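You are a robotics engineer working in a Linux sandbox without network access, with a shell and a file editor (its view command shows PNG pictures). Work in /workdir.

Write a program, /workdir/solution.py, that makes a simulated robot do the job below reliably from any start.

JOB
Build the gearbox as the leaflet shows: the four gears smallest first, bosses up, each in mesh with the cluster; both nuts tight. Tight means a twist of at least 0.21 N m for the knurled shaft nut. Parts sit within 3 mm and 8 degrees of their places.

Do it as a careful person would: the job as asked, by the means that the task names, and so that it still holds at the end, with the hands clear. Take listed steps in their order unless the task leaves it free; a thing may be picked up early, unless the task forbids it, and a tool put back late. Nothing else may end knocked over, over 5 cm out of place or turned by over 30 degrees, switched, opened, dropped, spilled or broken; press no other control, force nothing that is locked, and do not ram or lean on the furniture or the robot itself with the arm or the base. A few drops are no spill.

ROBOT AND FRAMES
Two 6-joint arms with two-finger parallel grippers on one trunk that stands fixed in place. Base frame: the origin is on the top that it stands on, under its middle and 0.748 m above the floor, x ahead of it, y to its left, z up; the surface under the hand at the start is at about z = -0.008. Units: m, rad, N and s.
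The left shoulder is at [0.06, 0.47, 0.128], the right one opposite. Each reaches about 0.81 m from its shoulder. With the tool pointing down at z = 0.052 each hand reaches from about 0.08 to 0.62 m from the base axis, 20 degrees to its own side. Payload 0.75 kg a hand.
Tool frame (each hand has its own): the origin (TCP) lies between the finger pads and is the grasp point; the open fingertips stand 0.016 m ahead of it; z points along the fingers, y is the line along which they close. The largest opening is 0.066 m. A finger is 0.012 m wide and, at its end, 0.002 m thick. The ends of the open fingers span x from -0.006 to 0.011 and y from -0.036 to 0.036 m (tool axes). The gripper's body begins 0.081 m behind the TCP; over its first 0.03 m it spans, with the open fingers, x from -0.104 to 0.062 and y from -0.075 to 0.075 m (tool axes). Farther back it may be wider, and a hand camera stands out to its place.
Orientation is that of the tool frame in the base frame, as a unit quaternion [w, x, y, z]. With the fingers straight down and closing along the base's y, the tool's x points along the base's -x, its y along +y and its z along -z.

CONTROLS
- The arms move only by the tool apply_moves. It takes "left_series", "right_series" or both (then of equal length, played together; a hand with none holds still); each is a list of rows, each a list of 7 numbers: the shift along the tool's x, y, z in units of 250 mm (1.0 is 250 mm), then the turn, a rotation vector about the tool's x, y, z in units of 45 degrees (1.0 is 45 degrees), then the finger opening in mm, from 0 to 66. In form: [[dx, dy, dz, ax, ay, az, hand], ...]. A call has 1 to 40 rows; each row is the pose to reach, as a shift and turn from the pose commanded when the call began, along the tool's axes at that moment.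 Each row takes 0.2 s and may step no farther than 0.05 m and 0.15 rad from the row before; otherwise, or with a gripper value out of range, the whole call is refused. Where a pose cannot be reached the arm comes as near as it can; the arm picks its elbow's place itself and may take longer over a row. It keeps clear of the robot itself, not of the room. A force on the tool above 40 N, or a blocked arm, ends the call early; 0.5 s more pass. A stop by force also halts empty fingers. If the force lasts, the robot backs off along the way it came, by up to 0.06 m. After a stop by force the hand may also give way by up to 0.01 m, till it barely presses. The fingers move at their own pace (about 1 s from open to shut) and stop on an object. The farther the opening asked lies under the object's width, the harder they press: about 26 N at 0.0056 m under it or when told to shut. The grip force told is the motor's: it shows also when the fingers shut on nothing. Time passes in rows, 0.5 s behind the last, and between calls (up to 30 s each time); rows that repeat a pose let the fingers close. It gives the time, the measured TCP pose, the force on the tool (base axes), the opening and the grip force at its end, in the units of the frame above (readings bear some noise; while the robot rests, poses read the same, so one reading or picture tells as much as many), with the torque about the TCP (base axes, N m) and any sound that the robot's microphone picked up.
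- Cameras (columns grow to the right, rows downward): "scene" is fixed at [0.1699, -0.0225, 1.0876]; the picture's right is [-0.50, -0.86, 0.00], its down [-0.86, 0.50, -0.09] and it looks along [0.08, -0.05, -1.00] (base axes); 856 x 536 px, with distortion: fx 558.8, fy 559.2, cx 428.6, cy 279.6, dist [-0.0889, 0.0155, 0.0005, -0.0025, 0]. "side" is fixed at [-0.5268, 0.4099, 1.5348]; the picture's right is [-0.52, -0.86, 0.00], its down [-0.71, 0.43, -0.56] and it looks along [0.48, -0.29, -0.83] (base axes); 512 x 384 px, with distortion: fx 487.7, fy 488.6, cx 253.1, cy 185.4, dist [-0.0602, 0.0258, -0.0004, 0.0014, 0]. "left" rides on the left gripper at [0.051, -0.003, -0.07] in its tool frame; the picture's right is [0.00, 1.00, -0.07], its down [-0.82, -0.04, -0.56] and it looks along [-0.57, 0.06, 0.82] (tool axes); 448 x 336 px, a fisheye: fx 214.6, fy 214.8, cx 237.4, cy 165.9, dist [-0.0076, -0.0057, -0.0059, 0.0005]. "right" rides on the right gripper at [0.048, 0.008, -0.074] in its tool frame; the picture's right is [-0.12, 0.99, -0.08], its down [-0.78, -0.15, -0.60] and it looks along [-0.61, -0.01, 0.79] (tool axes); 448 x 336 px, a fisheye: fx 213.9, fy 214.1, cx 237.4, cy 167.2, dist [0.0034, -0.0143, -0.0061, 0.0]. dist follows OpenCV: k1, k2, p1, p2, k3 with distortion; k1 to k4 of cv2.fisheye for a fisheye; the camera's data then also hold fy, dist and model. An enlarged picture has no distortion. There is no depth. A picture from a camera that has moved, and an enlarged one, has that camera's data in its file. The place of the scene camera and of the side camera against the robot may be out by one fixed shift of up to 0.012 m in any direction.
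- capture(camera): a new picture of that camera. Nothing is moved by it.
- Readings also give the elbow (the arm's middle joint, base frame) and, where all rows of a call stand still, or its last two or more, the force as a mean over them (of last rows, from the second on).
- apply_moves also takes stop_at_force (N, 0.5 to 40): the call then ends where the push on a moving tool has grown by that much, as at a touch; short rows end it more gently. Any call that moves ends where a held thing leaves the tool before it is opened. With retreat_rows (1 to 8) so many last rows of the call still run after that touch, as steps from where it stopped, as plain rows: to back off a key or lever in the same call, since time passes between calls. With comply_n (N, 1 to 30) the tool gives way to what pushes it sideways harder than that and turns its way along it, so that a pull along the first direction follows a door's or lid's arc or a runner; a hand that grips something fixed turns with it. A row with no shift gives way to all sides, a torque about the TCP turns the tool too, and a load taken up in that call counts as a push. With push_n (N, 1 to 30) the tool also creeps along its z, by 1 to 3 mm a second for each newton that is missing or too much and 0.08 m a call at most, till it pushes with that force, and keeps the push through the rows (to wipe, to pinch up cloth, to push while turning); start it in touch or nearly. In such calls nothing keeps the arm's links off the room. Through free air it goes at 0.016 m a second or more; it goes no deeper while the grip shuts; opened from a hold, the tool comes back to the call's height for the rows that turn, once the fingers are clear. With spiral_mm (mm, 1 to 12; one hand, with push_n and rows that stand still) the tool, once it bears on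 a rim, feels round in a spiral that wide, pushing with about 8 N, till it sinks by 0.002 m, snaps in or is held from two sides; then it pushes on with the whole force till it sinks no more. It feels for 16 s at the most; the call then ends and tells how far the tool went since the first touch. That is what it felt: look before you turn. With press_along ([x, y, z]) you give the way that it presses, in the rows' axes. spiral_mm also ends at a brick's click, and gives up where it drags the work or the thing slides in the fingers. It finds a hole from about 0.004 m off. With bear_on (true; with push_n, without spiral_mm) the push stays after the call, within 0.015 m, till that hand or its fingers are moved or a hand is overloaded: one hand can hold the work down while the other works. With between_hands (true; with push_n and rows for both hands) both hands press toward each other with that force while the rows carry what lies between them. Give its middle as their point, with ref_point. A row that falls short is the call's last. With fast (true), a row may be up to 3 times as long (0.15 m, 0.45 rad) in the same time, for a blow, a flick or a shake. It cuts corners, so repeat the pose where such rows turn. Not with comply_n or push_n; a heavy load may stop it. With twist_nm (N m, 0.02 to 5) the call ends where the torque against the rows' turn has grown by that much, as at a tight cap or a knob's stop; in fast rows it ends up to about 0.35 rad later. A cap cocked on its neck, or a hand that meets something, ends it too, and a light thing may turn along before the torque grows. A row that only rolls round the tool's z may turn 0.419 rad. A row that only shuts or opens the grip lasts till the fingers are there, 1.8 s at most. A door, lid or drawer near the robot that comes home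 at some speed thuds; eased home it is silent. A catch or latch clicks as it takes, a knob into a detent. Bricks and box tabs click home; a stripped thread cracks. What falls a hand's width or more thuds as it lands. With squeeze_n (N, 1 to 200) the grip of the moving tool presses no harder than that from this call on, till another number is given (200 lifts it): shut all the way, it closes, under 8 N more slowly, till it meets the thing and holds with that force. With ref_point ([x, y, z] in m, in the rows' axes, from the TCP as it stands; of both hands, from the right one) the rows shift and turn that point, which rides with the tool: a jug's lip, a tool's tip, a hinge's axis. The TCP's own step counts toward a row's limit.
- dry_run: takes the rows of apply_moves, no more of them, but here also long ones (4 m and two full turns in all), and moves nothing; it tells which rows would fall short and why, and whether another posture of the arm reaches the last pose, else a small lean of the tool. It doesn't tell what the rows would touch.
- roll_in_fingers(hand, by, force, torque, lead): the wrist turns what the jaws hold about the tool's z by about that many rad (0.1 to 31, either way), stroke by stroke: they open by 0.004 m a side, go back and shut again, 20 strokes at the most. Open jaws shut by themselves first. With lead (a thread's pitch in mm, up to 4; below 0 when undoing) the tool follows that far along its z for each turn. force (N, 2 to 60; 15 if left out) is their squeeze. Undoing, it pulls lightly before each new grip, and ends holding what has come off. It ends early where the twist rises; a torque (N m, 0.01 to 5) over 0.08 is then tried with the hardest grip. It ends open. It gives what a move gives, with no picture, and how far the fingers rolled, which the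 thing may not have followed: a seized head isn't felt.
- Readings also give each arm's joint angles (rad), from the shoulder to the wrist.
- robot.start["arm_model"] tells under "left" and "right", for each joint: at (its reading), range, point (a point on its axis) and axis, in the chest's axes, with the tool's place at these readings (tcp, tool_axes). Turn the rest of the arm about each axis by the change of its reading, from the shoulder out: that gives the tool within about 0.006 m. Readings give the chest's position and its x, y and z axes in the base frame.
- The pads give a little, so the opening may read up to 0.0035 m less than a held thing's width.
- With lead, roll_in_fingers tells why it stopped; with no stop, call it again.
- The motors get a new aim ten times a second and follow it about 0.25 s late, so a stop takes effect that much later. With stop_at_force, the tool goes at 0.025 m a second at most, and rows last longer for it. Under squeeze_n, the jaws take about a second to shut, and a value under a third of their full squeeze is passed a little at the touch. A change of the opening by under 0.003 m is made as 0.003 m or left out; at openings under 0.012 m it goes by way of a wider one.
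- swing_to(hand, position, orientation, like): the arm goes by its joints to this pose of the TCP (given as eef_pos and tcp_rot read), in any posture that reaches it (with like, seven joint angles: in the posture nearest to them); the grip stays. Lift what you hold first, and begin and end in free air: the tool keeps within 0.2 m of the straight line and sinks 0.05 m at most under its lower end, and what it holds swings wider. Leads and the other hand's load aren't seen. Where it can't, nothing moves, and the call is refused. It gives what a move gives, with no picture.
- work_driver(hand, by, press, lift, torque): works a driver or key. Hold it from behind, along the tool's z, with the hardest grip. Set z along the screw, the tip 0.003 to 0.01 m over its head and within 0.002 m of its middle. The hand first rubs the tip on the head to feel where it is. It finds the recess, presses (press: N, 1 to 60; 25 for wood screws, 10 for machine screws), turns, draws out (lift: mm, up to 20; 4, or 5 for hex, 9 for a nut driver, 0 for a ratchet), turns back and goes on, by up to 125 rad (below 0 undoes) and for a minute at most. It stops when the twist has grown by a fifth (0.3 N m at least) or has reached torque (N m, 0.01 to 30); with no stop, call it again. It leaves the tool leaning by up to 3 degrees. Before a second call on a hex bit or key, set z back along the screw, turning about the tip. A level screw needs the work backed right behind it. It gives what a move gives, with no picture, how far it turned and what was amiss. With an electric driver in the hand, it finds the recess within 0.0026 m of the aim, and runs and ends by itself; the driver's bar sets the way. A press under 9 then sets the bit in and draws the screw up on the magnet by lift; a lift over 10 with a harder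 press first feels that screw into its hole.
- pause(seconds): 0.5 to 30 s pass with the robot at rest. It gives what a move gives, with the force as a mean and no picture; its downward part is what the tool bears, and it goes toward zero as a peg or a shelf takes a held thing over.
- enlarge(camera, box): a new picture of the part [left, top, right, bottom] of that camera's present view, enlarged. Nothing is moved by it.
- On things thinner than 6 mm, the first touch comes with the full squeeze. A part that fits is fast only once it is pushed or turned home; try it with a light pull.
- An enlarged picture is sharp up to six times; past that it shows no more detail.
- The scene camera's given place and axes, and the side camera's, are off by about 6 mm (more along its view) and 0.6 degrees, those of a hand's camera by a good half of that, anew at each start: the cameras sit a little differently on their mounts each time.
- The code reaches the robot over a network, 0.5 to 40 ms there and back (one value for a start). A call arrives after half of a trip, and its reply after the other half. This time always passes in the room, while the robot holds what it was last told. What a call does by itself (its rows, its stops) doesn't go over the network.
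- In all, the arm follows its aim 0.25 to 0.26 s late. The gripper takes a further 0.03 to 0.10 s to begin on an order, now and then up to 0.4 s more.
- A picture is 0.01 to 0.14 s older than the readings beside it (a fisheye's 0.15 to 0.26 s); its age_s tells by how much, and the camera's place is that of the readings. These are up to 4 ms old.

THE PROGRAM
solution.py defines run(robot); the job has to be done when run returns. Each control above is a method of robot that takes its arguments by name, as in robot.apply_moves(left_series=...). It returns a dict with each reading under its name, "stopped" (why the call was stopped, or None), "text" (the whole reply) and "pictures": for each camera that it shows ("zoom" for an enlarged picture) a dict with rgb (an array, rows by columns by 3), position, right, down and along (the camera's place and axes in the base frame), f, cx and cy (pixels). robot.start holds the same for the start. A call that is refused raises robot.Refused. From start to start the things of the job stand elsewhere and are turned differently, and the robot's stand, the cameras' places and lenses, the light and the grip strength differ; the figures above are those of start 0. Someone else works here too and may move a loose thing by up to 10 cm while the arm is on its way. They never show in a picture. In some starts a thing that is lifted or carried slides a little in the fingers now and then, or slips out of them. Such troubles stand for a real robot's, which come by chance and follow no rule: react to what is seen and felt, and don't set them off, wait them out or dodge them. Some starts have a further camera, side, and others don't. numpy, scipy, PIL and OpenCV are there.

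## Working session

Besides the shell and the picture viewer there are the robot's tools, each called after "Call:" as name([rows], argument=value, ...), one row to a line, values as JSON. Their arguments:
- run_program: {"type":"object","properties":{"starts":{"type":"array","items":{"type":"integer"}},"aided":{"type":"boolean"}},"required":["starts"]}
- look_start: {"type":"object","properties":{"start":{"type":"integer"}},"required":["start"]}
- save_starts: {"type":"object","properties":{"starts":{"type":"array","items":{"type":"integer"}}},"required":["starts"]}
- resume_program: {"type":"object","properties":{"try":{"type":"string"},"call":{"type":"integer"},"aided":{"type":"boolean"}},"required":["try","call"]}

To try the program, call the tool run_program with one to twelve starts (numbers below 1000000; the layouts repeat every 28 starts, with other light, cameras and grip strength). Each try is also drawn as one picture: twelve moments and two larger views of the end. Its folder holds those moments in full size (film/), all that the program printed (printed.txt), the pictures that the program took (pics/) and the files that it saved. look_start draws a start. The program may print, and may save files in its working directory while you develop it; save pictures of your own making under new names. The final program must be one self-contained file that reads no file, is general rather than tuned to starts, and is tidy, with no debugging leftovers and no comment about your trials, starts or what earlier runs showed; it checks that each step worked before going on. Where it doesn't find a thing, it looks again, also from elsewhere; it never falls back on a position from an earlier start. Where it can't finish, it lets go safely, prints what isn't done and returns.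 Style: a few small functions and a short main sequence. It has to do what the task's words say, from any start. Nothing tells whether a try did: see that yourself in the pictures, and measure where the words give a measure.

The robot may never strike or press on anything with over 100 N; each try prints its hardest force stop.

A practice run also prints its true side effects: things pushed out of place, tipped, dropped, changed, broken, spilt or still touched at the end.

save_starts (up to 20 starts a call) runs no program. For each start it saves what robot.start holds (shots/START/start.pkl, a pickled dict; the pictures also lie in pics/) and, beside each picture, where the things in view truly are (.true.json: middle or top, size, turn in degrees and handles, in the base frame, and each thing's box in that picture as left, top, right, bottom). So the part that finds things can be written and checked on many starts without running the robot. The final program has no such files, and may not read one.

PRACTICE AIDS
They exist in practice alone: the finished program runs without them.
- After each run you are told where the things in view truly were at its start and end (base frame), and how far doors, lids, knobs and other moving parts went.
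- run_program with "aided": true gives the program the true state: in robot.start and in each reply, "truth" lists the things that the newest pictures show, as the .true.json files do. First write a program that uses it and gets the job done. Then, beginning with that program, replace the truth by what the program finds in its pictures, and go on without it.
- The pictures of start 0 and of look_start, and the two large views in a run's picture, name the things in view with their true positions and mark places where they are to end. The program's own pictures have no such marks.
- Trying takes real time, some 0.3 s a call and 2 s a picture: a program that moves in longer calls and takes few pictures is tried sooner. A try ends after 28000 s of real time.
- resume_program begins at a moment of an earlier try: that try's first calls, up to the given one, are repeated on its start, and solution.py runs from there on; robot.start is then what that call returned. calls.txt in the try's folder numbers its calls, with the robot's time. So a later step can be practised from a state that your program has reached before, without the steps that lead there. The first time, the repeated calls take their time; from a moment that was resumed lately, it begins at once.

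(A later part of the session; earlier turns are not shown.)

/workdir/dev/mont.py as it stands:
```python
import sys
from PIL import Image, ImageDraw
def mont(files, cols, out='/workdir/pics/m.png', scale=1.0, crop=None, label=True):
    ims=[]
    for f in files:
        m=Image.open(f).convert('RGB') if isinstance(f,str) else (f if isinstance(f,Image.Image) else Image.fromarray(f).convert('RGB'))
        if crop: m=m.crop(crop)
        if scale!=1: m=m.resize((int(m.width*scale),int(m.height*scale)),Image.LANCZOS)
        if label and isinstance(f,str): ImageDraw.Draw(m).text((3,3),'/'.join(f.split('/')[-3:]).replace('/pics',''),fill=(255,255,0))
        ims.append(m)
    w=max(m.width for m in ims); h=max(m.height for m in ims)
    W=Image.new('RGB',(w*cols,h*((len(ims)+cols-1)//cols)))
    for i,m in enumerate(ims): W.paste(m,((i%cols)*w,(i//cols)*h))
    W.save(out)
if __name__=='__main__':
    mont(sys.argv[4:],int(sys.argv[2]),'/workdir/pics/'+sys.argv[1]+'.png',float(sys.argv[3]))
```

```bash
cd /workdir; cat > dev/util.py <<'EOF'
import numpy as np, json, glob, pickle, cv2
from PIL import Image
from mont import mont
def load(f):
    p=json.load(open(f.replace('.png','.json')))
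    for k in ('position','right','down','along','dist'):
        if k in p: p[k]=np.array(p[k],float)
    p['rgb']=np.array(Image.open(f).convert('RGB'))
    return p
def proj(p,P):
    d=np.asarray(P,float)-p['position']
    X,Y,Z=d@p['right'],d@p['down'],d@p['along']
    if p.get('model')=='fisheye':
        r=np.hypot(X,Y)+1e-12; th=np.arctan2(r,Z); k=p['dist']; t2=th*th
        td=th*(1+k[0]*t2+k[1]*t2**2+k[2]*t2**3+k[3]*t2**4)
        x,y=X/r*td,Y/r*td
    else:
        x,y=X/Z,Y/Z
        if 'dist' in p:
            k1,k2,p1,p2,k3=p['dist']; r2=x*x+y*y; s=1+k1*r2+k2*r2*r2
            x,y=x*s+2*p1*x*y+p2*(r2+2*x*x), y*s+p1*(r2+2*y*y)+2*p2*x*y
    return np.stack([p['f']*x+p['cx'],p.get('fy',p['f'])*y+p['cy']],-1)
def truth(i):
    T={}
    for f in glob.glob(f'/workdir/shots/{i%28}/pics/*.true.json'):
        for t in json.load(open(f))['things']: T[(t['name'],tuple(t['centre']))]=t
    return list(T.values())
def ortho(p,x0,x1,y0,y1,z,res):
    xs=np.arange(x1,x0,-res); ys=np.arange(y1,y0,-res)
    X,Y=np.meshgrid(xs,ys,indexing='ij')
    uv=proj(p,np.stack([X,Y,np.full_like(X,z)],-1)).astype(np.float32)
    return cv2.remap(p['rgb'],uv[...,0],uv[...,1],cv2.INTER_LINEAR)
EOF
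cd dev; python3 -c "
from util import *
ims=[]
for i in range(28):
    p=load(f'/workdir/shots/{i}/pics/000_scene.png')
    o=ortho(p,-0.1,0.65,-0.7,0.6,0,0.003)
    for y in (0,): cv2.line(o,(int((0.6-y)/0.003),0),(int((0.6-y)/0.003),250),(0,255,255),1)
    for y in (0.47,-0.47): cv2.circle(o,(int((0.6-y)/0.003),int((0.65-0.06)/0.003)),int(0.57/0.003),(255,255,0),1)
    cv2.putText(o,str(i),(3,15),0,0.6,(255,255,0),2)
    ims.append(o)
mont(ims,4)
"
```

```text
(no output)
```

View /workdir/pics/m.png

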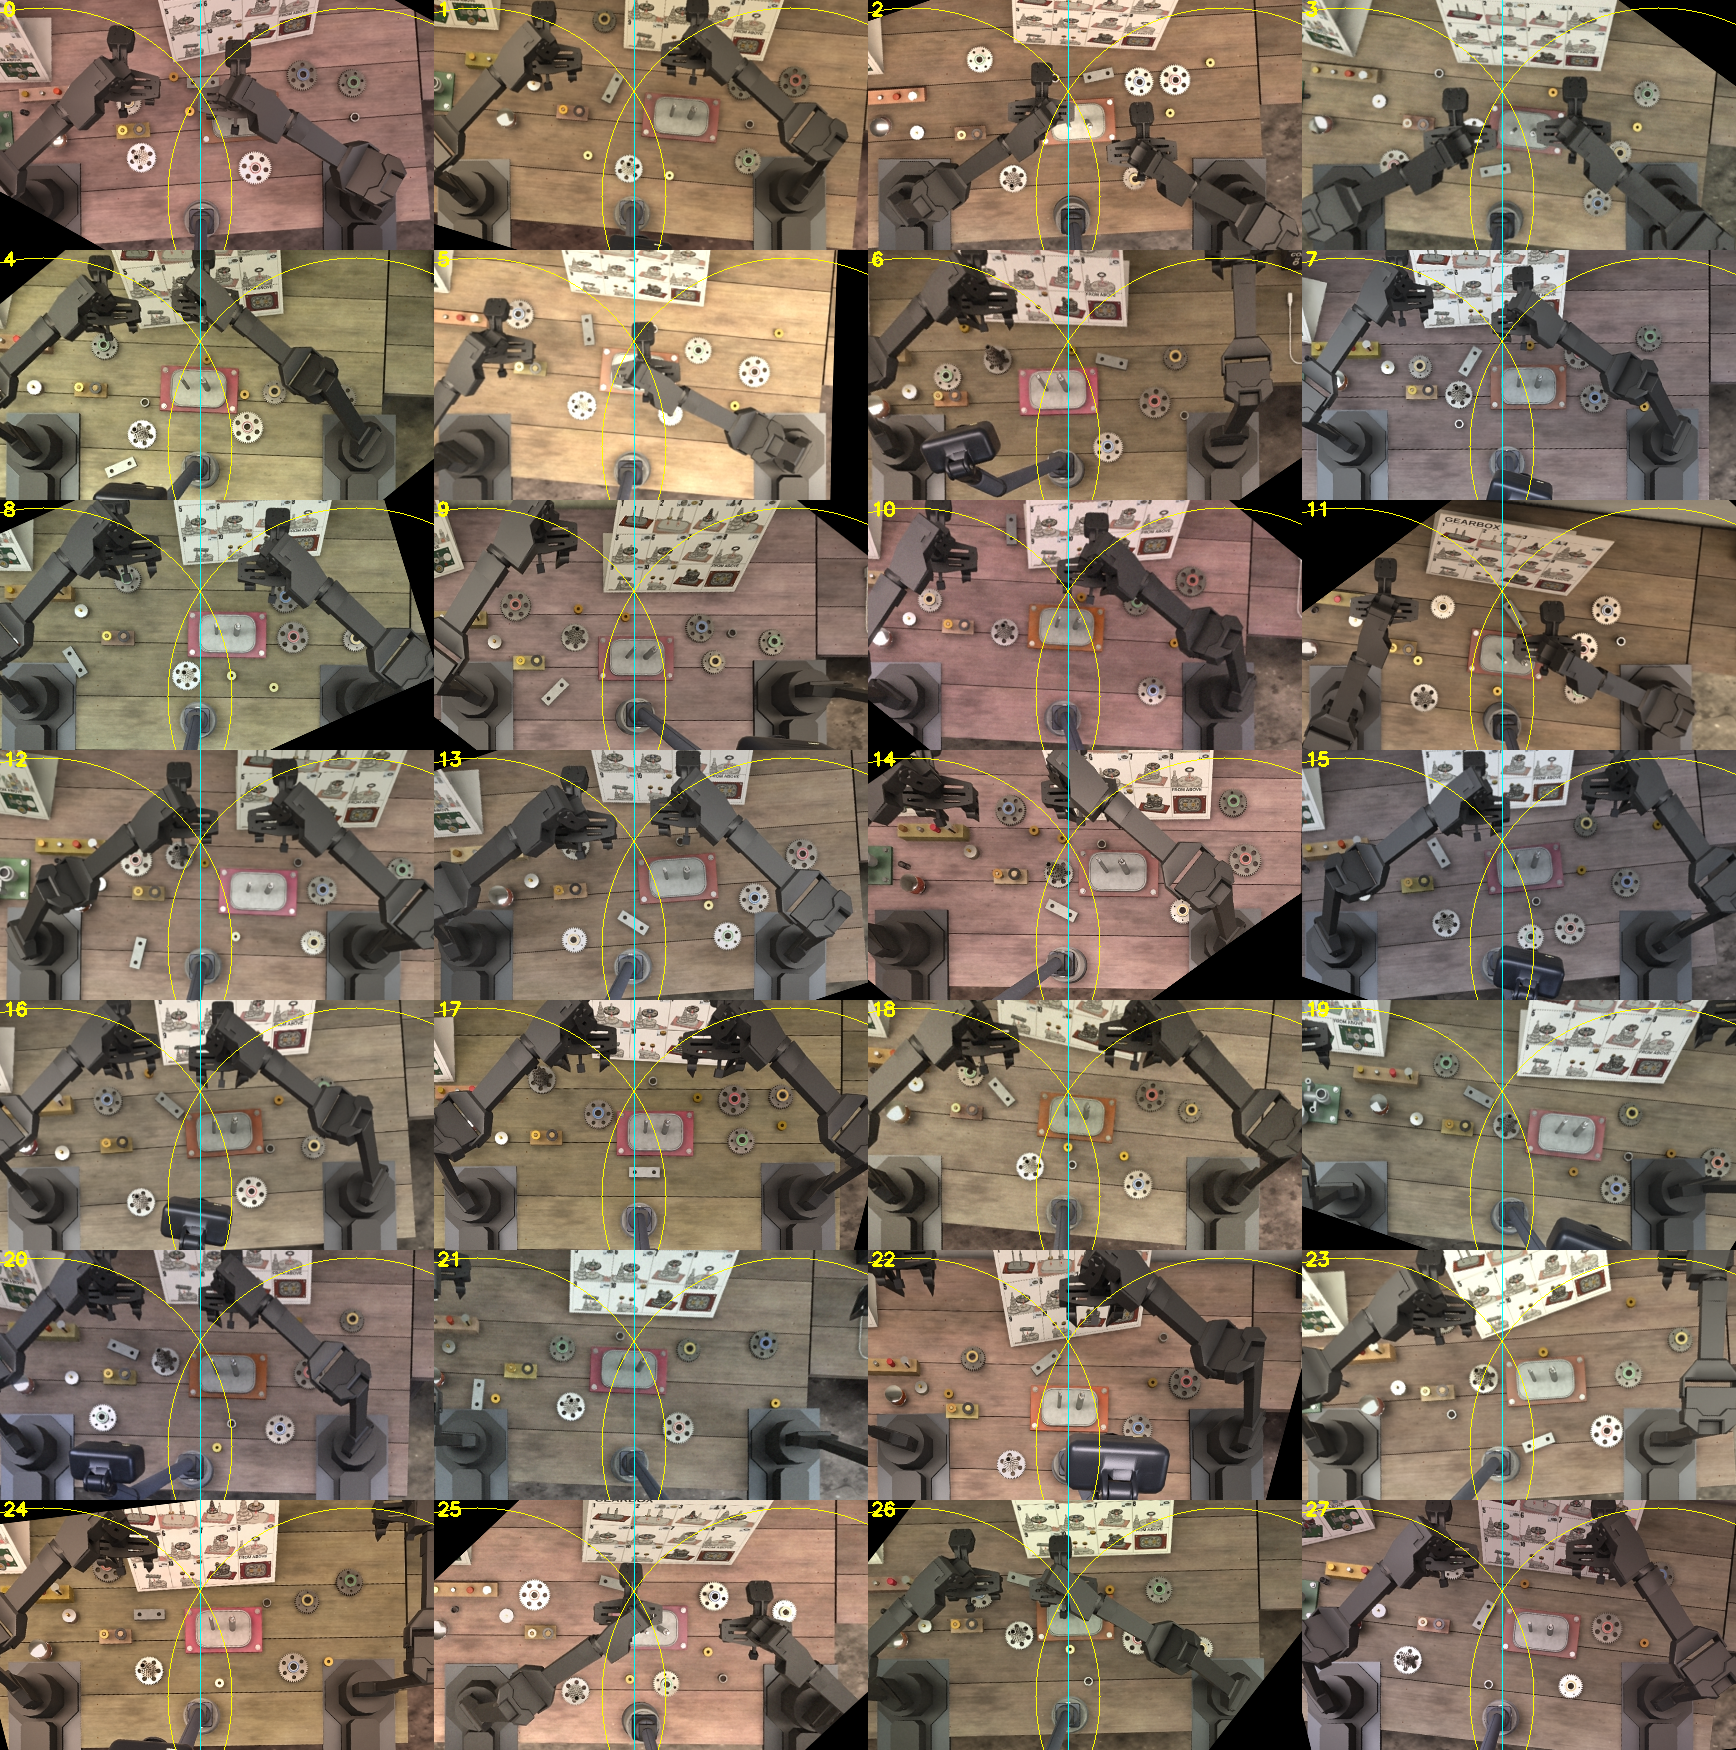

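```bash
cd /workdir; cat > solution.py <<'EOF'
import numpy as np, pickle, cv2, time, os
from scipy.spatial.transform import Rotation as Rot
np.set_printoptions(precision=2, suppress=True, linewidth=200)
def quat(R):
    q = R.as_quat(); return [q[3], q[0], q[1], q[2]]
def rot(q): return Rot.from_quat([q[1], q[2], q[3], q[0]])
def down(yaw, tilt=0): return Rot.from_euler('z', yaw, degrees=True) * Rot.from_euler('y', 180 - tilt, degrees=True)
class Arm:
    def __init__(s, robot, h): s.robot, s.h, s.w = robot, h, 66
    def swing(s, p, R):
        s.r = s.robot.swing_to(hand=s.h, position=list(p), orientation=quat(R)); s.p, s.R = np.array(p), R
    def go(s, p, R=None, w=None, hold=0, step=0.04, **kw):
        R = s.R if R is None else R
        if w is not None: s.w = w
        d = s.R.inv().apply(np.array(p) - s.p); a = (s.R.inv() * R).as_rotvec()
        n = max(1, int(np.ceil(max(np.linalg.norm(d) / step, np.linalg.norm(a) / 0.12))))
        rows = [[*(d * min(k, n) / n / 0.25), *(a * min(k, n) / n / (np.pi / 4)), s.w] for k in range(1, n + 1 + hold)]
        s.r = s.robot.apply_moves(**{s.h + '_series': rows}, **kw); s.p, s.R = np.array(p), R
    def err(s):
        return np.r_[(np.array(s.r[s.h + '_eef_pos']) - s.p) * 1000, (rot(s.r[s.h + '_tcp_rot']) * s.R.inv()).as_rotvec(degrees=True)]
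def run(robot):
    f = open('log.txt', 'w')
    def P(*a): print(*a, file=f)
    A = Arm(robot, 'right')
    A.swing([0.29, -0.17, 0.2], down(50))
    P(A.err())
    t = time.time(); A.go([0.29, -0.17, 0.17]); P(time.time() - t, A.err(), A.r['text'], type(A.r['pictures']), list(A.r['pictures']), time.time() - t)
    P(robot.dry_run(right_series=[[0, 0, 0, 0, 0, 0, 66], [-3, 0, 0, 0, 0, 0, 66]]))
    p0 = A.p.copy()
    for ax in (0, 1, 2):
        for k in (1, 2, 3, 4, 6, 8, 6, 4, 3, 2, 1, 0, -1, -2, -4, -6, -4, -2, 0):
            t = time.time()
            p = p0.copy(); p[ax] += k / 1000; A.go(p)
            P(ax, k, (np.array(A.r['right_eef_pos']) - p0) * 1000, A.err()[3:], A.r['right_force'], A.r['clock'], round(time.time() - t, 2))
    for k in range(3):
        A.r = robot.pause(seconds=2); P((np.array(A.r['right_eef_pos']) - p0) * 1000, A.err()[3:], A.r['right_force'])
    for w in (66, 35, 0):
        A.go(p0, w=w, hold=4)
        r = robot.capture(camera='right')
    robot.enlarge(camera='right', box=[160, 60, 320, 180])
    robot.enlarge(camera='scene', box=[350, 150, 570, 320])
    robot.enlarge(camera='side', box=[200, 140, 320, 230])
    A.go(p0, down(50, 30), w=35)
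    r = robot.capture(camera='right')
    robot.enlarge(camera='right', box=[100, 20, 370, 250])
    robot.enlarge(camera='scene', box=[350, 150, 570, 320])
    robot.enlarge(camera='side', box=[200, 140, 320, 230])
    L = Arm(robot, 'left')
    L.swing([0.2, 0.1, 0.25], down(-70, 55))
    r = robot.capture(camera='left')
    robot.enlarge(camera='left', box=[100, 20, 370, 250])
EOF
```

```text
(no output)
```

Call:
run_program(starts=[1])

```text
start 1: the program ran to its end; ended at 60 s after 80 calls; force stops 0; side effects: none; picture: runs/006_start1/film.png
truly, at the start (base frame, m): bronze washer middle [0.305, 0.197, 0.03], turned -96.0 degrees; spacer collar middle [0.263, -0.352, 0.002], turned 30.0 degrees; black shim middle [0.3, 0.151, 0.03], turned -96.0 degrees; stepped gear cluster middle [0.135, 0.008, 0.035], turned -16.0 degrees; smallest gear middle [0.577, 0.076, 0.003], turned 163.0 degrees; small gear middle [0.155, -0.346, 0.003], turned -112.0 degrees; large gear middle [0.381, -0.332, 0.003], turned -70.0 degrees; largest gear middle [0.39, -0.487, 0.003], turned 57.0 degrees; bearing bridge middle [0.375, 0.053, 0.001], turned -28.0 degrees; knurled shaft nut middle [0.113, -0.112, 0.002], turned 95.0 degrees; knurled shaft nut middle [0.175, 0.129, 0.002], turned -103.0 degrees; leaflet middle [0.569, -0.196, 0.126], turned -96.0 degrees; throttle slide middle [0.443, 0.314, 0.032], turned -71.0 degrees; knurled tower cap middle [0.387, 0.286, 0.01], turned -95.0 degrees; orange air filter middle [0.282, 0.364, 0.018], turned -136.0 degrees; red choke plunger middle [0.447, 0.362, 0.029], turned -96.0 degrees
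truly, at the end (base frame, m): bronze washer middle [0.305, 0.197, 0.03], turned -96.0 degrees; spacer collar middle [0.263, -0.352, 0.002], turned 30.0 degrees; black shim middle [0.3, 0.151, 0.03], turned -96.0 degrees; stepped gear cluster middle [0.135, 0.008, 0.035], turned -16.0 degrees; smallest gear middle [0.577, 0.076, 0.003], turned 163.0 degrees; small gear middle [0.155, -0.346, 0.003], turned -112.0 degrees; large gear middle [0.381, -0.332, 0.003], turned -70.0 degrees; largest gear middle [0.39, -0.487, 0.003], turned 57.0 degrees; bearing bridge middle [0.375, 0.053, 0.001], turned -28.0 degrees; knurled shaft nut middle [0.113, -0.112, 0.002], turned 95.0 degrees; knurled shaft nut middle [0.175, 0.129, 0.002], turned -103.0 degrees; leaflet middle [0.569, -0.196, 0.126], turned -96.0 degrees; knurled tower cap middle [0.387, 0.286, 0.01], turned -95.0 degrees; orange air filter middle [0.282, 0.364, 0.018], turned -136.0 degrees; throttle slide middle [0.443, 0.314, 0.032], turned -71.0 degrees; red choke plunger middle [0.447, 0.362, 0.029], turned -96.0 degrees
```

```bash
cd /workdir; d=$(ls -d runs/* | tail -1); cat $d/log.txt; ls $d/pics | grep png | tr '\n' ' '
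```

```text
[  1.9    1.   -13.8   -1.81   1.43  -0.71]
0.38924145698547363 [ 1.6   0.7  -5.6  -1.    0.8  -0.56] clock: 2.1
left_eef_pos: [0.3045, 0.1817, 0.2988]
left_tcp_rot: [-0.003, 0.0, 1.0, 0.005]
left_force: [-1.0, 2.4, -1.8]
left_ft_torque: [-0.12, -0.02, -0.05]
left_gripper_width: 0.0659
left_finger_force: 0.1
left_joint angles: [0.867, 0.106, 0.0, 1.201, -0.002, 1.848, 0.867]
left_elbow: [0.119, 0.401, 0.4202]
right_eef_pos: [0.2916, -0.1693, 0.1644]
right_tcp_rot: [-0.01, -0.418, 0.908, -0.005]
right_force: [5.7, 7.2, 3.2]
right_ft_torque: [-0.29, 0.21, -0.04]
right_gripper_width: 0.0659
right_finger_force: 0.1
right_joint angles: [0.915, 0.103, 0.0, 1.658, 0.0, 1.407, 0.052]
right_elbow: [0.115, -0.3989, 0.42]
right joints allow a turn about the tool's z of: [2.967, -2.967]
chest position: [0.0, 0.0001, 0.128]
chest axes: [[1.0, 0.0, 0.0], [0.0, 1.0, 0.0], [0.0, 0.0, 1.0]] <class 'dict'> [] 0.3894221782684326
{'stopped': None, 'text': 'right hand would fall short: row 2 (row 2: the arm is stretched; short by 0.57 m and 0.0 rad; no clear posture reaches the last pose from here)', 'right hand would fall short': 'row 2 (row 2: the arm is stretched; short by 0.57 m and 0.0 rad; no clear posture reaches the last pose from here)', 'pictures': {}}
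0 1 [ 1.7  0.7 -7. ] [-1.    0.8  -0.31] [5.9, 7.6, 4.4] 2.8 0.36
0 2 [ 1.7  0.7 -7. ] [-1.    0.8  -0.31] [5.1, 6.7, 4.2] 3.5 0.44
0 3 [ 2.2  0.2 -7.1] [-1.   0.8 -0.2] [0.2, 1.7, 0.9] 4.2 0.37
0 4 [ 2.6 -0.2 -7.1] [-1.   0.8 -0.2] [1.5, 1.4, 2.5] 4.9 0.36
0 6 [ 3.8 -1.1 -7.1] [-1.   0.8 -0.2] [-5.0, -6.8, -4.4] 5.6 0.37
0 8 [ 5.2 -1.  -6. ] [-0.91  0.59 -0.2 ] [-6.5, -8.7, -5.2] 6.3 0.78
0 6 [ 5.7 -1.1 -5.8] [-0.91  0.59 -0.2 ] [-0.6, -1.2, 0.2] 7.0 0.39
0 4 [ 5.4 -0.9 -5.8] [-0.91  0.59 -0.1 ] [4.1, 3.9, 3.7] 7.8 0.39
0 3 [ 4.   0.  -6.7] [-0.91  0.59 -0.1 ] [4.0, 5.2, 5.2] 8.5 0.39
0 2 [ 3.4 -1.1 -7.8] [-1.   0.8 -0.1] [6.5, 7.2, 3.9] 9.2 0.39
0 1 [ 2.4 -1.  -8.7] [-1.2   0.96 -0.1 ] [8.2, 8.4, 2.7] 9.9 0.37
0 0 [  1.   -1.2 -10.2] [-1.36  1.01 -0.1 ] [8.5, 9.5, 3.0] 10.6 0.38
0 -1 [  0.   -0.6 -10.5] [-1.36  1.01 -0.1 ] [8.0, 8.9, 3.1] 11.3 0.39
0 -2 [ -1.2  -0.5 -11.2] [-1.4   1.11 -0.1 ] [8.5, 10.6, 2.8] 12.0 0.68
0 -4 [ -1.9  -0.8 -12. ] [-1.56  1.17 -0.05] [9.0, 10.6, 2.4] 12.8 0.37
0 -6 [ -4.6  -0.4 -13.8] [-1.76  1.33 -0.05] [10.0, 12.7, 2.4] 13.5 0.38
0 -4 [ -4.8  -0.6 -14.3] [-1.81  1.43 -0.05] [6.5, 9.4, 0.6] 14.2 0.37
0 -2 [ -3.4  -1.8 -14.2] [-1.81  1.43 -0.2 ] [2.3, 4.0, -3.9] 14.9 0.38
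0 0 [ -1.9  -2.2 -13.5] [-1.71  1.23 -0.2 ] [-2.3, -1.2, -5.8] 15.6 0.37
1 1 [ -0.6  -0.9 -11.6] [-1.4   1.11 -0.2 ] [-2.5, -3.5, -4.9] 16.3 0.4
1 2 [  0.2   0.3 -10.1] [-1.16  0.85 -0.2 ] [-3.1, -6.0, -6.9] 17.0 0.4
1 3 [ 0.8  0.6 -9.6] [-1.11  0.75 -0.2 ] [-3.0, -7.4, -6.5] 17.7 0.67
1 4 [ 0.3  2.2 -7.5] [-0.95  0.69 -0.1 ] [-4.8, -7.4, -5.5] 18.4 0.35
1 6 [-0.1  4.1 -6.3] [-0.75  0.53 -0.1 ] [-5.7, -9.0, -4.8] 19.2 0.35
1 8 [-1.   5.9 -5. ] [-0.55  0.37 -0.1 ] [-6.7, -11.3, -4.0] 19.9 0.34
1 6 [-0.8  5.8 -4.9] [-0.55  0.37 -0.1 ] [-0.6, 1.1, 2.1] 20.6 0.35
1 4 [-0.4  4.  -6.2] [-0.91  0.59 -0.2 ] [3.9, 6.2, 3.2] 21.3 0.35
1 3 [-0.2  3.1 -6.8] [-0.96  0.69 -0.2 ] [4.8, 7.2, 4.0] 22.0 0.36
1 2 [ 0.2  2.5 -6.9] [-0.96  0.69 -0.2 ] [5.1, 7.6, 3.1] 22.7 0.37
1 1 [ 0.4  1.7 -7.7] [-1.11  0.75 -0.2 ] [5.2, 7.8, 4.0] 23.4 0.65
1 0 [ 0.7  0.9 -8.2] [-1.16  0.85 -0.2 ] [5.0, 9.5, 3.7] 24.1 0.35
1 -1 [ 0.4 -0.3 -9.9] [-1.31  0.91 -0.2 ] [6.9, 9.0, 3.8] 24.9 0.37
1 -2 [  0.4  -1.1 -10.5] [-1.51  1.07 -0.2 ] [7.7, 10.6, 2.8] 25.6 0.37
1 -4 [  0.   -3.1 -12.2] [-1.76  1.33 -0.2 ] [8.6, 12.5, 2.9] 26.3 0.37
1 -6 [ -0.4  -5.4 -14.3] [-1.81  1.43 -0.2 ] [10.2, 13.9, 2.2] 27.0 0.39
1 -4 [ -0.3  -5.5 -14.1] [-1.81  1.43 -0.2 ] [6.6, 7.5, -0.8] 27.7 0.35
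1 -2 [ -0.4  -5.4 -14.1] [-1.81  1.43 -0.2 ] [0.3, -0.8, -5.4] 28.4 0.36
1 0 [ -0.6  -2.6 -11.7] [-1.56  1.17 -0.1 ] [-2.7, -4.4, -6.6] 29.1 0.71
2 1 [ -0.6  -2.2 -10.8] [-1.4   1.11 -0.1 ] [-2.7, -3.6, -6.8] 29.8 0.36
2 2 [ -0.8  -2.4 -10.5] [-1.56  1.17 -0.1 ] [-1.3, -3.2, -6.6] 30.6 0.38
2 3 [ -1.4  -2.5 -10.5] [-1.56  1.17 -0.05] [-0.5, -1.3, -7.3] 31.3 0.37
2 4 [-0.9 -1.6 -8.7] [-1.56  1.17 -0.1 ] [-1.2, -3.2, -7.0] 32.0 0.38
2 6 [-0.3 -1.3 -6.1] [-1.4   1.11 -0.1 ] [-0.6, -4.5, -7.4] 32.7 0.4
2 8 [-0.8 -0.8 -4.6] [-1.4   1.11 -0.1 ] [-1.4, -3.2, -7.3] 33.4 0.4
2 6 [-0.8 -0.8 -4.6] [-1.4   1.11 -0.1 ] [-0.5, -0.1, -2.3] 34.1 0.42
2 4 [-0.7 -0.7 -4.6] [-1.4   1.11 -0.1 ] [0.6, 2.0, -0.3] 34.8 0.75
2 3 [ 0.   0.3 -4.8] [-1.2   0.96 -0.1 ] [5.9, 8.3, 5.1] 35.5 0.41
2 2 [ 0.1  0.3 -5.6] [-1.16  0.85 -0.1 ] [4.7, 7.4, 4.4] 36.2 0.37
2 1 [-0.4 -0.9 -7.7] [-1.31  0.91 -0.1 ] [6.3, 9.2, 3.8] 37.0 0.4
2 0 [-0.6 -1.  -9.4] [-1.31  0.91 -0.1 ] [7.0, 8.8, 3.8] 37.7 0.36
2 -1 [-0.3 -0.7 -9.5] [-1.16  0.85 -0.1 ] [6.4, 7.6, 4.4] 38.4 0.37
2 -2 [ 0.1 -0.4 -9.7] [-1.11  0.75 -0.1 ] [6.1, 6.7, 4.0] 39.1 0.36
2 -4 [ -0.3  -0.9 -11.7] [-1.11  0.75 -0.1 ] [4.5, 5.0, 3.9] 39.8 0.37
2 -6 [ -0.1  -0.2 -12.6] [-0.91  0.59 -0.1 ] [5.2, 6.3, 5.8] 40.5 0.71
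2 -4 [ -0.1  -0.2 -12.7] [-0.91  0.59 -0.1 ] [-0.7, -1.0, -2.4] 41.2 0.36
2 -2 [ -0.6  -0.9 -12.5] [-1.16  0.85 -0.1 ] [-3.5, -4.6, -5.7] 41.9 0.36
2 0 [ -0.6  -1.3 -11.5] [-1.31  0.91 -0.1 ] [-3.7, -4.4, -6.8] 42.6 0.37
[ -0.6  -1.3 -11.5] [-1.31  0.91 -0.1 ] [-4.1, -4.7, -5.6]
[ -0.6  -1.3 -11.4] [-1.31  0.91 -0.1 ] [-3.5, -6.0, -7.4]
[ -0.6  -1.3 -11.4] [-1.31  0.91 -0.1 ] [-2.3, -5.1, -7.5]
000_left.png 000_right.png 000_scene.png 000_side.png 074_right.png 076_right.png 078_right.png 079_zoom.png 080_zoom.png 081_zoom.png 084_right.png 085_zoom.png 086_zoom.png 087_zoom.png 089_left.png 090_zoom.png 
```

```bash
cd /workdir; d=$(ls -d runs/* | tail -1)/pics; python3 dev/mont.py m 4 1 $d/07[468]_right.png $d/079_zoom.png $d/084_right.png $d/085_zoom.png $d/089_left.png $d/090_zoom.png;  python3 dev/mont.py m2 2 0.8 $d/08[0167]_zoom.png
```

```text
(no output)
```

View /workdir/pics/m.png

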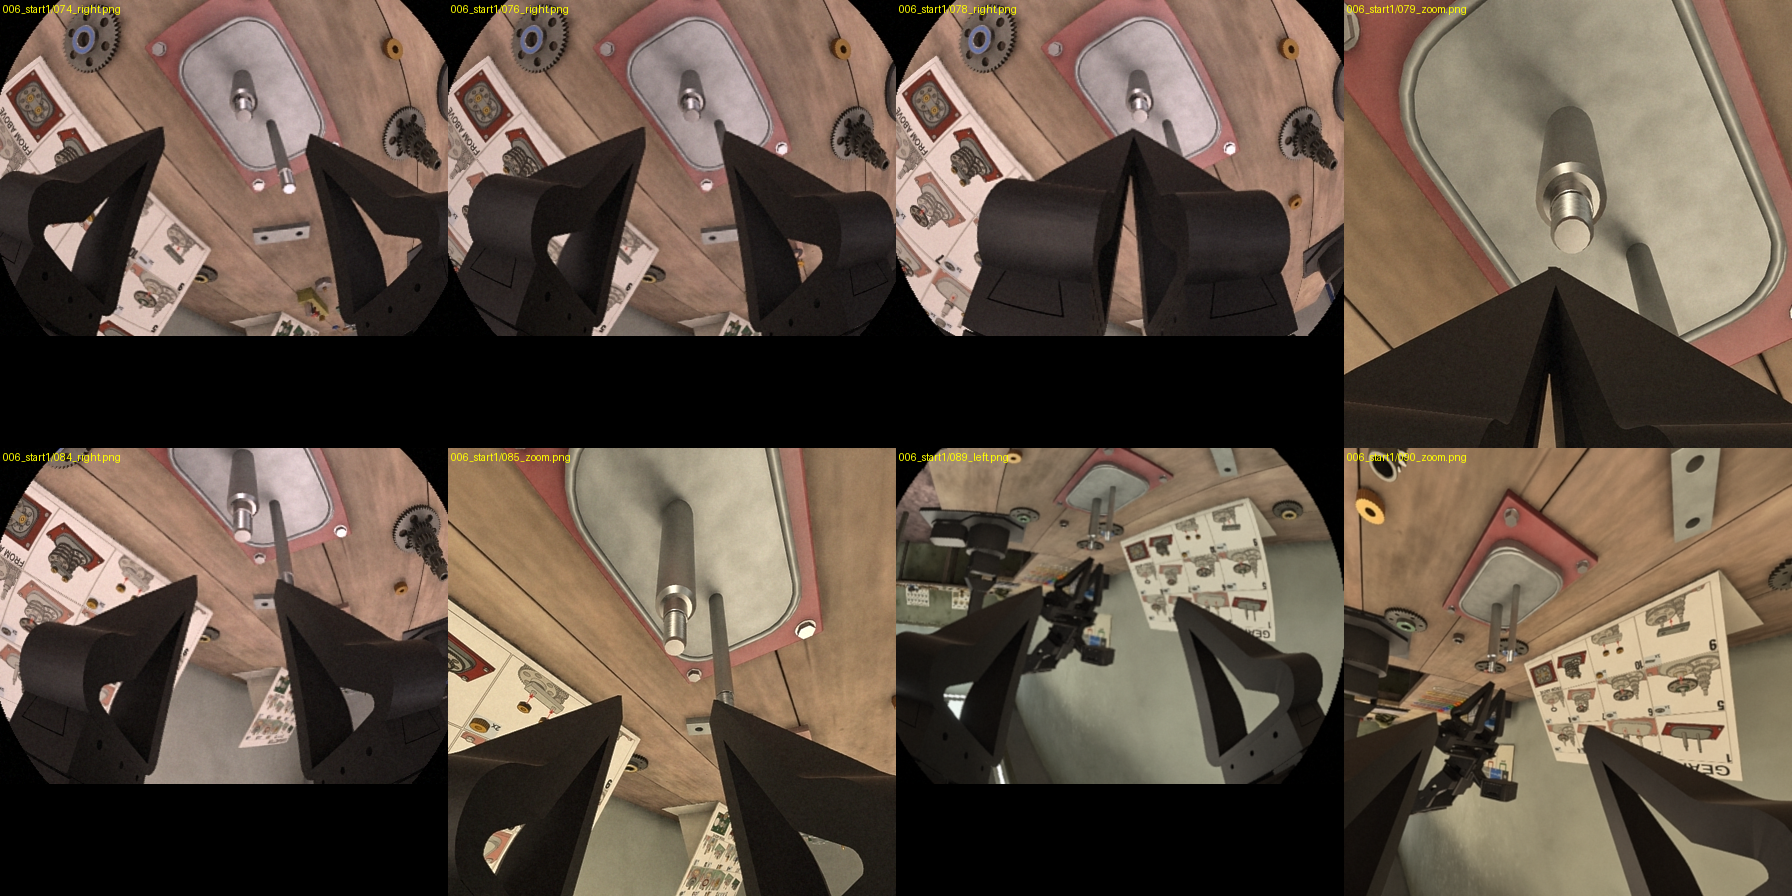

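View /workdir/pics/m2.png

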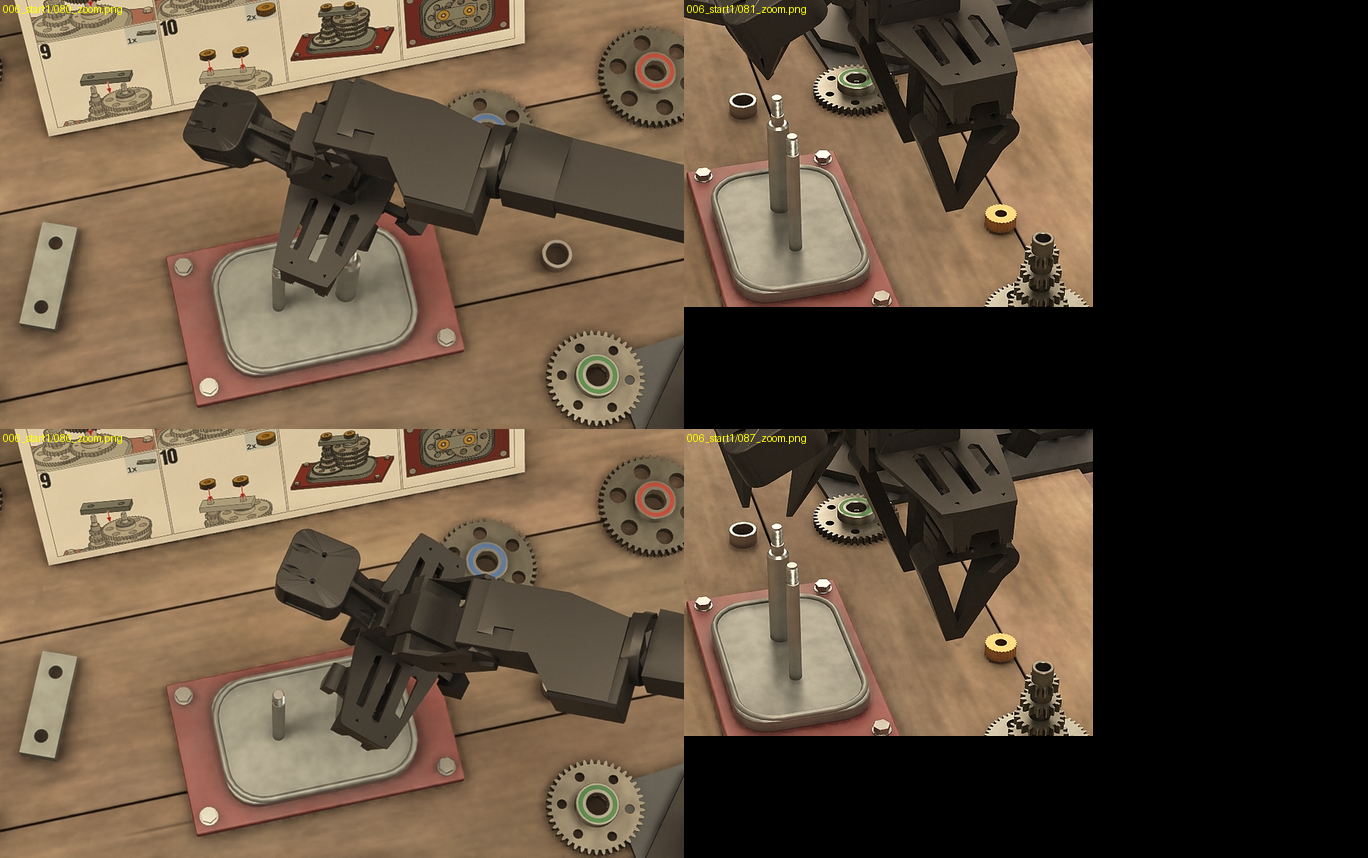

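```bash
cd /workdir; cat > dev/rec.py <<'EOF'

# ---- development recorder ----
import pickle as _pk, time as _tm
class Rec:
    def __init__(s, robot):
        s._r, s.start, s.Refused, s.n = robot, robot.start, robot.Refused, 0
        s._f = open('calls.pkl', 'wb'); s._dump('start', {}, robot.start, 0)
    def _dump(s, name, kw, r, dt):
        r = dict(r); r['pictures'] = {c: {k: v for k, v in p.items() if k != 'rgb'} for c, p in r.get('pictures', {}).items()}
        _pk.dump((s.n, name, kw, r, dt), s._f); s._f.flush()
    def __getattr__(s, name):
        def call(**kw):
            t = _tm.time(); s.n += 1
            try: r = getattr(s._r, name)(**kw)
            except s.Refused as e:
                s._dump(name, kw, {'refused': str(e)}, 0); raise
            s._dump(name, kw, r, _tm.time() - t); s.last = r
            return r
        return call
EOF
cat > dev/exp1.py <<'EOF'
import numpy as np
from scipy.spatial.transform import Rotation as Rot
def quat(R):
    q = R.as_quat(); return [q[3], q[0], q[1], q[2]]
def down(yaw, tilt=0): return Rot.from_euler('z', yaw, degrees=True) * Rot.from_euler('y', 180 - tilt, degrees=True)
class Arm:
    def __init__(s, robot, h): s.robot, s.h, s.w = robot, h, 66
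    def swing(s, p, R):
        s.r = s.robot.swing_to(hand=s.h, position=list(p), orientation=quat(R)); s.p, s.R = np.array(p), R
    def go(s, p, R=None, w=None, hold=0, step=0.045, **kw):
        R = s.R if R is None else R
        if w is not None: s.w = w
        d = s.R.inv().apply(np.array(p) - s.p); a = (s.R.inv() * R).as_rotvec()
        n = max(1, int(np.ceil(max(np.linalg.norm(d) / step, np.linalg.norm(a) / 0.14))))
        rows = [[*(d * min(k, n) / n / 0.25), *(a * min(k, n) / n / (np.pi / 4)), s.w] for k in range(1, n + 1 + hold)]
        s.r = s.robot.apply_moves(**{s.h + '_series': rows}, **kw); s.p, s.R = np.array(p), R
def run(robot):
    robot = Rec(robot)
    rng = np.random.default_rng(1)
    arms = {h: Arm(robot, h) for h in ('left', 'right')}
    for h, sg in (('left', 1), ('right', -1)): arms[h].swing([0.12, 0.74*sg, 0.3], down(75*sg))
    robot.capture(camera='scene')
    for j in range(3):
        for i in range(3):
            robot.enlarge(camera='scene', box=[i*268, j*168, i*268+320, j*168+200])
    for h, sg in (('right', -1), ('left', 1)):
        A = arms[h]
        A.swing([0.28, 0.3*sg, 0.25], down(-40*sg))
        k = 0
        while k < 28:
            p = np.array([rng.uniform(0.2, 0.36), sg*rng.uniform(-0.05, 0.45), rng.uniform(0.18, 0.24)])
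            d = p[:2] - [0.06, 0.47*sg]; tilt = rng.choice([0, 0, 10, 20])
            if not 0.2 < np.hypot(*d) < 0.5 + tilt*0.002: continue
            yaw = np.degrees(np.arctan2(d[1], d[0])) + (rng.uniform(-80, 80) if tilt == 0 else rng.uniform(-30, 30))
            A.go(p, down(yaw, tilt), hold=2); k += 1
            robot.capture(camera=h)
        if h == 'right':
            p0 = np.array([0.28, -0.08, 0.18])
            A.go(p0, down(60), hold=2)
            for d, a in [((0,0,0),0),((5,0,0),0),((10,0,0),0),((5,0,0),0),((0,0,0),0),((0,5,0),0),((0,10,0),0),((0,5,0),0),((0,0,0),0),((0,0,15),0),((0,0,0),0),((0,0,0),4),((0,0,0),8),((0,0,0),4),((0,0,0),0)]:
                A.go(p0 + np.array(d)/1000, down(60+a), hold=2)
                robot.capture(camera=h)
                robot.enlarge(camera=h, box=[60, 0, 410, 300])
        A.go([0.28, 0.3*sg, 0.27], down(-40*sg))
        A.swing([0.12, 0.74*sg, 0.3], down(75*sg))
EOF
cat dev/exp1.py dev/rec.py > solution.py
```

```text
(no output)
```

Call:
run_program(starts=[0,2,5], aided=true)

```text
start 0: the program ran to its end; ended at 171 s after 176 calls; force stops 0; side effects: none; picture: runs/007_start0/film.png
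truly, at the start (base frame, m): bronze washer middle [0.262, 0.228, 0.029], turned -91.0 degrees; spacer collar middle [0.297, -0.458, -0.001], turned 79.0 degrees; black shim middle [0.265, 0.179, 0.029], turned -86.0 degrees; stepped gear cluster middle [0.183, 0.179, 0.034], turned -127.0 degrees; smallest gear middle [0.349, 0.215, 0.001], turned 64.0 degrees; small gear middle [0.4, -0.454, 0.001], turned -138.0 degrees; large gear middle [0.425, -0.304, 0.001], turned -61.0 degrees; largest gear middle [0.149, -0.16, 0.001], turned 20.0 degrees; bearing bridge middle [0.405, -0.007, -0.002], turned -89.0 degrees; knurled shaft nut middle [0.423, 0.08, -0.001], turned -26.0 degrees; knurled shaft nut middle [0.319, 0.033, -0.001], turned 31.0 degrees; knurled tower cap middle [0.314, 0.318, 0.007], turned -137.0 degrees; throttle slide middle [0.379, 0.366, 0.029], turned -61.0 degrees; red choke plunger middle [0.375, 0.412, 0.025], turned -86.0 degrees; orange air filter middle [0.239, 0.424, 0.014], turned -49.0 degrees; leaflet middle [0.604, -0.11, 0.126], turned -79.0 degrees
truly, at the end (base frame, m): bronze washer middle [0.262, 0.228, 0.029], turned -91.0 degrees; spacer collar middle [0.297, -0.458, -0.001], turned 79.0 degrees; black shim middle [0.265, 0.179, 0.029], turned -86.0 degrees; stepped gear cluster middle [0.183, 0.179, 0.034], turned -127.0 degrees; smallest gear middle [0.349, 0.215, 0.001], turned 64.0 degrees; small gear middle [0.4, -0.454, 0.001], turned -138.0 degrees; large gear middle [0.425, -0.304, 0.001], turned -61.0 degrees; largest gear middle [0.149, -0.16, 0.001], turned 20.0 degrees; bearing bridge middle [0.405, -0.007, -0.002], turned -89.0 degrees; knurled shaft nut middle [0.423, 0.08, -0.001], turned -26.0 degrees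; knurled shaft nut middle [0.319, 0.033, -0.001], turned 31.0 degrees; red fibre gasket middle [0.232, 0.928, 0.019], turned -86.0 degrees; float chamber lid middle [0.293, 0.842, -0.001], turned -86.0 degrees; blue fuel union middle [0.356, 0.869, -0.002], turned 124.0 degrees; slide spring middle [0.32, 0.525, 0.004], turned -105.0 degrees; brass main jet middle [0.369, 0.507, 0.02], turned -86.0 degrees

start 2: the program ran to its end; ended at 166 s after 176 calls; force stops 0; side effects: none; picture: runs/007_start2/film.png
truly, at the start (base frame, m): bronze washer middle [0.244, 0.324, 0.026], turned -86.0 degrees; spacer collar middle [0.409, 0.049, -0.003], turned 116.0 degrees; black shim middle [0.247, 0.279, 0.026], turned -87.0 degrees; stepped gear cluster middle [0.107, 0.175, 0.031], turned -6.0 degrees; smallest gear middle [0.108, -0.188, -0.001], turned -81.0 degrees; small gear middle [0.465, 0.273, -0.001], turned 39.0 degrees; large gear middle [0.397, -0.202, -0.001], turned -45.0 degrees; largest gear middle [0.402, -0.309, -0.001], turned 119.0 degrees; bearing bridge middle [0.417, -0.08, -0.004], turned -78.0 degrees; knurled shaft nut middle [0.454, -0.412, -0.003], turned -143.0 degrees; knurled shaft nut middle [0.304, -0.293, -0.003], turned 90.0 degrees; leaflet middle [0.599, -0.045, 0.124], turned -93.0 degrees; throttle slide middle [0.363, 0.459, 0.03], turned -62.0 degrees
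truly, at the end (base frame, m): bronze washer middle [0.244, 0.324, 0.026], turned -86.0 degrees; spacer collar middle [0.409, 0.049, -0.003], turned 116.0 degrees; black shim middle [0.247, 0.279, 0.026], turned -87.0 degrees; stepped gear cluster middle [0.107, 0.175, 0.031], turned -6.0 degrees; smallest gear middle [0.108, -0.188, -0.001], turned -81.0 degrees; small gear middle [0.465, 0.273, -0.001], turned 39.0 degrees; large gear middle [0.397, -0.202, -0.001], turned -45.0 degrees; largest gear middle [0.402, -0.309, -0.001], turned 119.0 degrees; bearing bridge middle [0.417, -0.08, -0.004], turned -78.0 degrees; knurled shaft nut middle [0.454, -0.412, -0.003], turned -143.0 degrees; knurled shaft nut middle [0.304, -0.293, -0.003], turned 90.0 degrees; slide spring middle [0.237, 0.637, 0.003], turned -122.0 degrees; orange air filter middle [0.268, 0.563, 0.015], turned -80.0 degrees; brass main jet middle [0.353, 0.61, 0.021], turned -87.0 degrees; silver pilot jet middle [0.356, 0.56, 0.023], turned -87.0 degrees; float chamber lid middle [0.279, 0.941, -0.002], turned -87.0 degrees

start 5: the program ran to its end; ended at 166 s after 176 calls; force stops 0; side effects: none; picture: runs/007_start5/film.png
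truly, at the start (base frame, m): bronze washer middle [0.307, 0.325, 0.036], turned -95.0 degrees; spacer collar middle [0.418, -0.064, 0.007], turned 95.0 degrees; black shim middle [0.302, 0.278, 0.036], turned -95.0 degrees; stepped gear cluster middle [0.191, 0.149, 0.041], turned -177.0 degrees; smallest gear middle [0.167, -0.114, 0.009], turned 170.0 degrees; small gear middle [0.355, -0.197, 0.009], turned -163.0 degrees; large gear middle [0.463, 0.335, 0.009], turned -130.0 degrees; largest gear middle [0.291, -0.364, 0.009], turned 100.0 degrees; bearing bridge middle [0.416, 0.13, 0.006], turned 6.0 degrees; knurled shaft nut middle [0.19, -0.305, 0.007], turned -174.0 degrees; knurled shaft nut middle [0.405, -0.437, 0.007], turned 90.0 degrees; knurled tower cap middle [0.368, 0.39, 0.015], turned -96.0 degrees; throttle slide middle [0.445, 0.444, 0.037], turned -70.0 degrees; red choke plunger middle [0.448, 0.49, 0.033], turned -95.0 degrees; orange air filter middle [0.281, 0.504, 0.022], turned -140.0 degrees; leaflet middle [0.598, -0.027, 0.125], turned -97.0 degrees
truly, at the end (base frame, m): bronze washer middle [0.307, 0.325, 0.036], turned -95.0 degrees; spacer collar middle [0.418, -0.064, 0.007], turned 95.0 degrees; black shim middle [0.302, 0.278, 0.036], turned -95.0 degrees; stepped gear cluster middle [0.191, 0.149, 0.041], turned -177.0 degrees; smallest gear middle [0.167, -0.114, 0.009], turned 170.0 degrees; small gear middle [0.355, -0.197, 0.009], turned -163.0 degrees; large gear middle [0.463, 0.335, 0.009], turned -130.0 degrees; largest gear middle [0.291, -0.364, 0.009], turned 100.0 degrees; bearing bridge middle [0.416, 0.13, 0.006], turned 6.0 degrees; knurled shaft nut middle [0.19, -0.305, 0.007], turned -174.0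 degrees; knurled shaft nut middle [0.405, -0.437, 0.007], turned 90.0 degrees; orange air filter middle [0.281, 0.504, 0.022], turned -140.0 degrees; slide spring middle [0.43, 0.626, 0.013], turned -45.0 degrees; brass main jet middle [0.457, 0.583, 0.028], turned -95.0 degrees
```

```bash
cd /workdir; ls runs
```

```text
003_start1
004_start1
005_start28
005_start29
005_start30
006_start1
007_start0
007_start2
007_start5
```

```bash
cd /workdir/dev; cat >> util.py <<'EOF'
def calls(d):
    L=[]
    with open(d+'/calls.pkl','rb') as f:
        while True:
            try: L.append(pickle.load(f))
            except EOFError: return L
EOF
cat > t1.py <<'EOF'
from util import *
import os
for s in (0,2,5):
    d=f'/workdir/runs/007_start{s}'
    print(os.path.getmtime(d+'/pics/000_scene.png')%10000, os.path.getmtime(d+'/calls.pkl')%10000)
    C=calls(d)
    from collections import defaultdict
    T=defaultdict(list)
    for c in C: T[c[1]+c[2].get('camera','')].append(c[4])
    print({k:(len(v),round(np.mean(v),2)) for k,v in T.items()})
    # pixel convention: fisheye vs zoom
    sh=[]
    for c,e in zip(C,C[1:]):
        if c[1]=='capture' and e[1]=='enlarge':
            cam=c[2]['camera']
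            a=load(f'{d}/pics/{c[0]:03d}_{cam}.png'); b=load(f'{d}/pics/{e[0]:03d}_zoom.png')
            H,W=b['rgb'].shape[:2]
            res=[]
            for off in (0,0.5):
                v,u=np.mgrid[:H,:W]
                P=b['position']+((u+off-b['cx'])/b['f'])[...,None]*b['right']+((v+off-b['cy'])/b['f'])[...,None]*b['down']+b['along']
                uv=(proj(a,P)-off).astype(np.float32)
                w=cv2.remap(a['rgb'],uv[...,0],uv[...,1],cv2.INTER_CUBIC)
                def bp(m):
                    g=np.log(m[...,1].astype(np.float32)+10); return (cv2.GaussianBlur(g,(0,0),2)-cv2.GaussianBlur(g,(0,0),6))[130:330,120:330]
                M=np.eye(2,3,dtype=np.float32)
                cc,M=cv2.findTransformECC(bp(b['rgb']),bp(w),M,cv2.MOTION_AFFINE,(3,50,1e-6),None,1)
                res.append(np.r_[M@[100,100,1]-100,M[0,0],M[1,1]])
            sh.append(np.r_[res[0],res[1],b['f']])
    print(np.round(sh[:4],3))
d='/workdir/runs/007_start5'
ims=[]
for s in (0,5):
    d=f'/workdir/runs/007_start{s}'
    acc=0;n=0
    for k in range(4,14):
        f=f'{d}/pics/{k:03d}_zoom.png'
        if not os.path.exists(f): continue
        p=load(f); o=ortho(p,-0.1,0.65,-0.7,0.6,0,0.001).astype(float)
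        m=cv2.erode((o.sum(2)>0).astype(np.uint8),np.ones((3,3)))[...,None]
        acc=acc+o*m;n=n+m
    ims.append((acc/np.maximum(n,1)).astype(np.uint8))
mont(ims,1)
EOF
ls ../runs/007_start0/pics | head -40 | grep png | tr '\n' ' '; python3 t1.py
```

```text
000_left.png 000_right.png 000_scene.png 000_side.png 004_scene.png 005_zoom.png 006_zoom.png 007_zoom.png 008_zoom.png 009_zoom.png 010_zoom.png 011_zoom.png 012_zoom.png 013_zoom.png 017_right.png 019_right.png 021_right.png 024_right.png 026_right.png 028_right.png 0.0 7794.665880680084
{'start': (1, np.float64(0.0)), 'swing_to': (6, np.float64(2.28)), 'capturescene': (1, np.float64(1.55)), 'enlargescene': (9, np.float64(1.05)), 'apply_moves': (74, np.float64(1.41)), 'captureright': (43, np.float64(0.83)), 'enlargeright': (15, np.float64(0.67)), 'captureleft': (28, np.float64(0.84))}Traceback (most recent call last):
  File "/workdir/dev/t1.py", line 16, in <module>
    a=load(f'{d}/pics/{c[0]:03d}_{cam}.png'); b=load(f'{d}/pics/{e[0]:03d}_zoom.png')
  File "/workdir/dev/util.py", line 5, in load
    p=json.load(open(f.replace('.png','.json')))
                ~~~~^^^^^^^^^^^^^^^^^^^^^^^^^^^
FileNotFoundError: [Errno 2] No such file or directory: '/workdir/runs/007_start0/pics/003_scene.json'
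```

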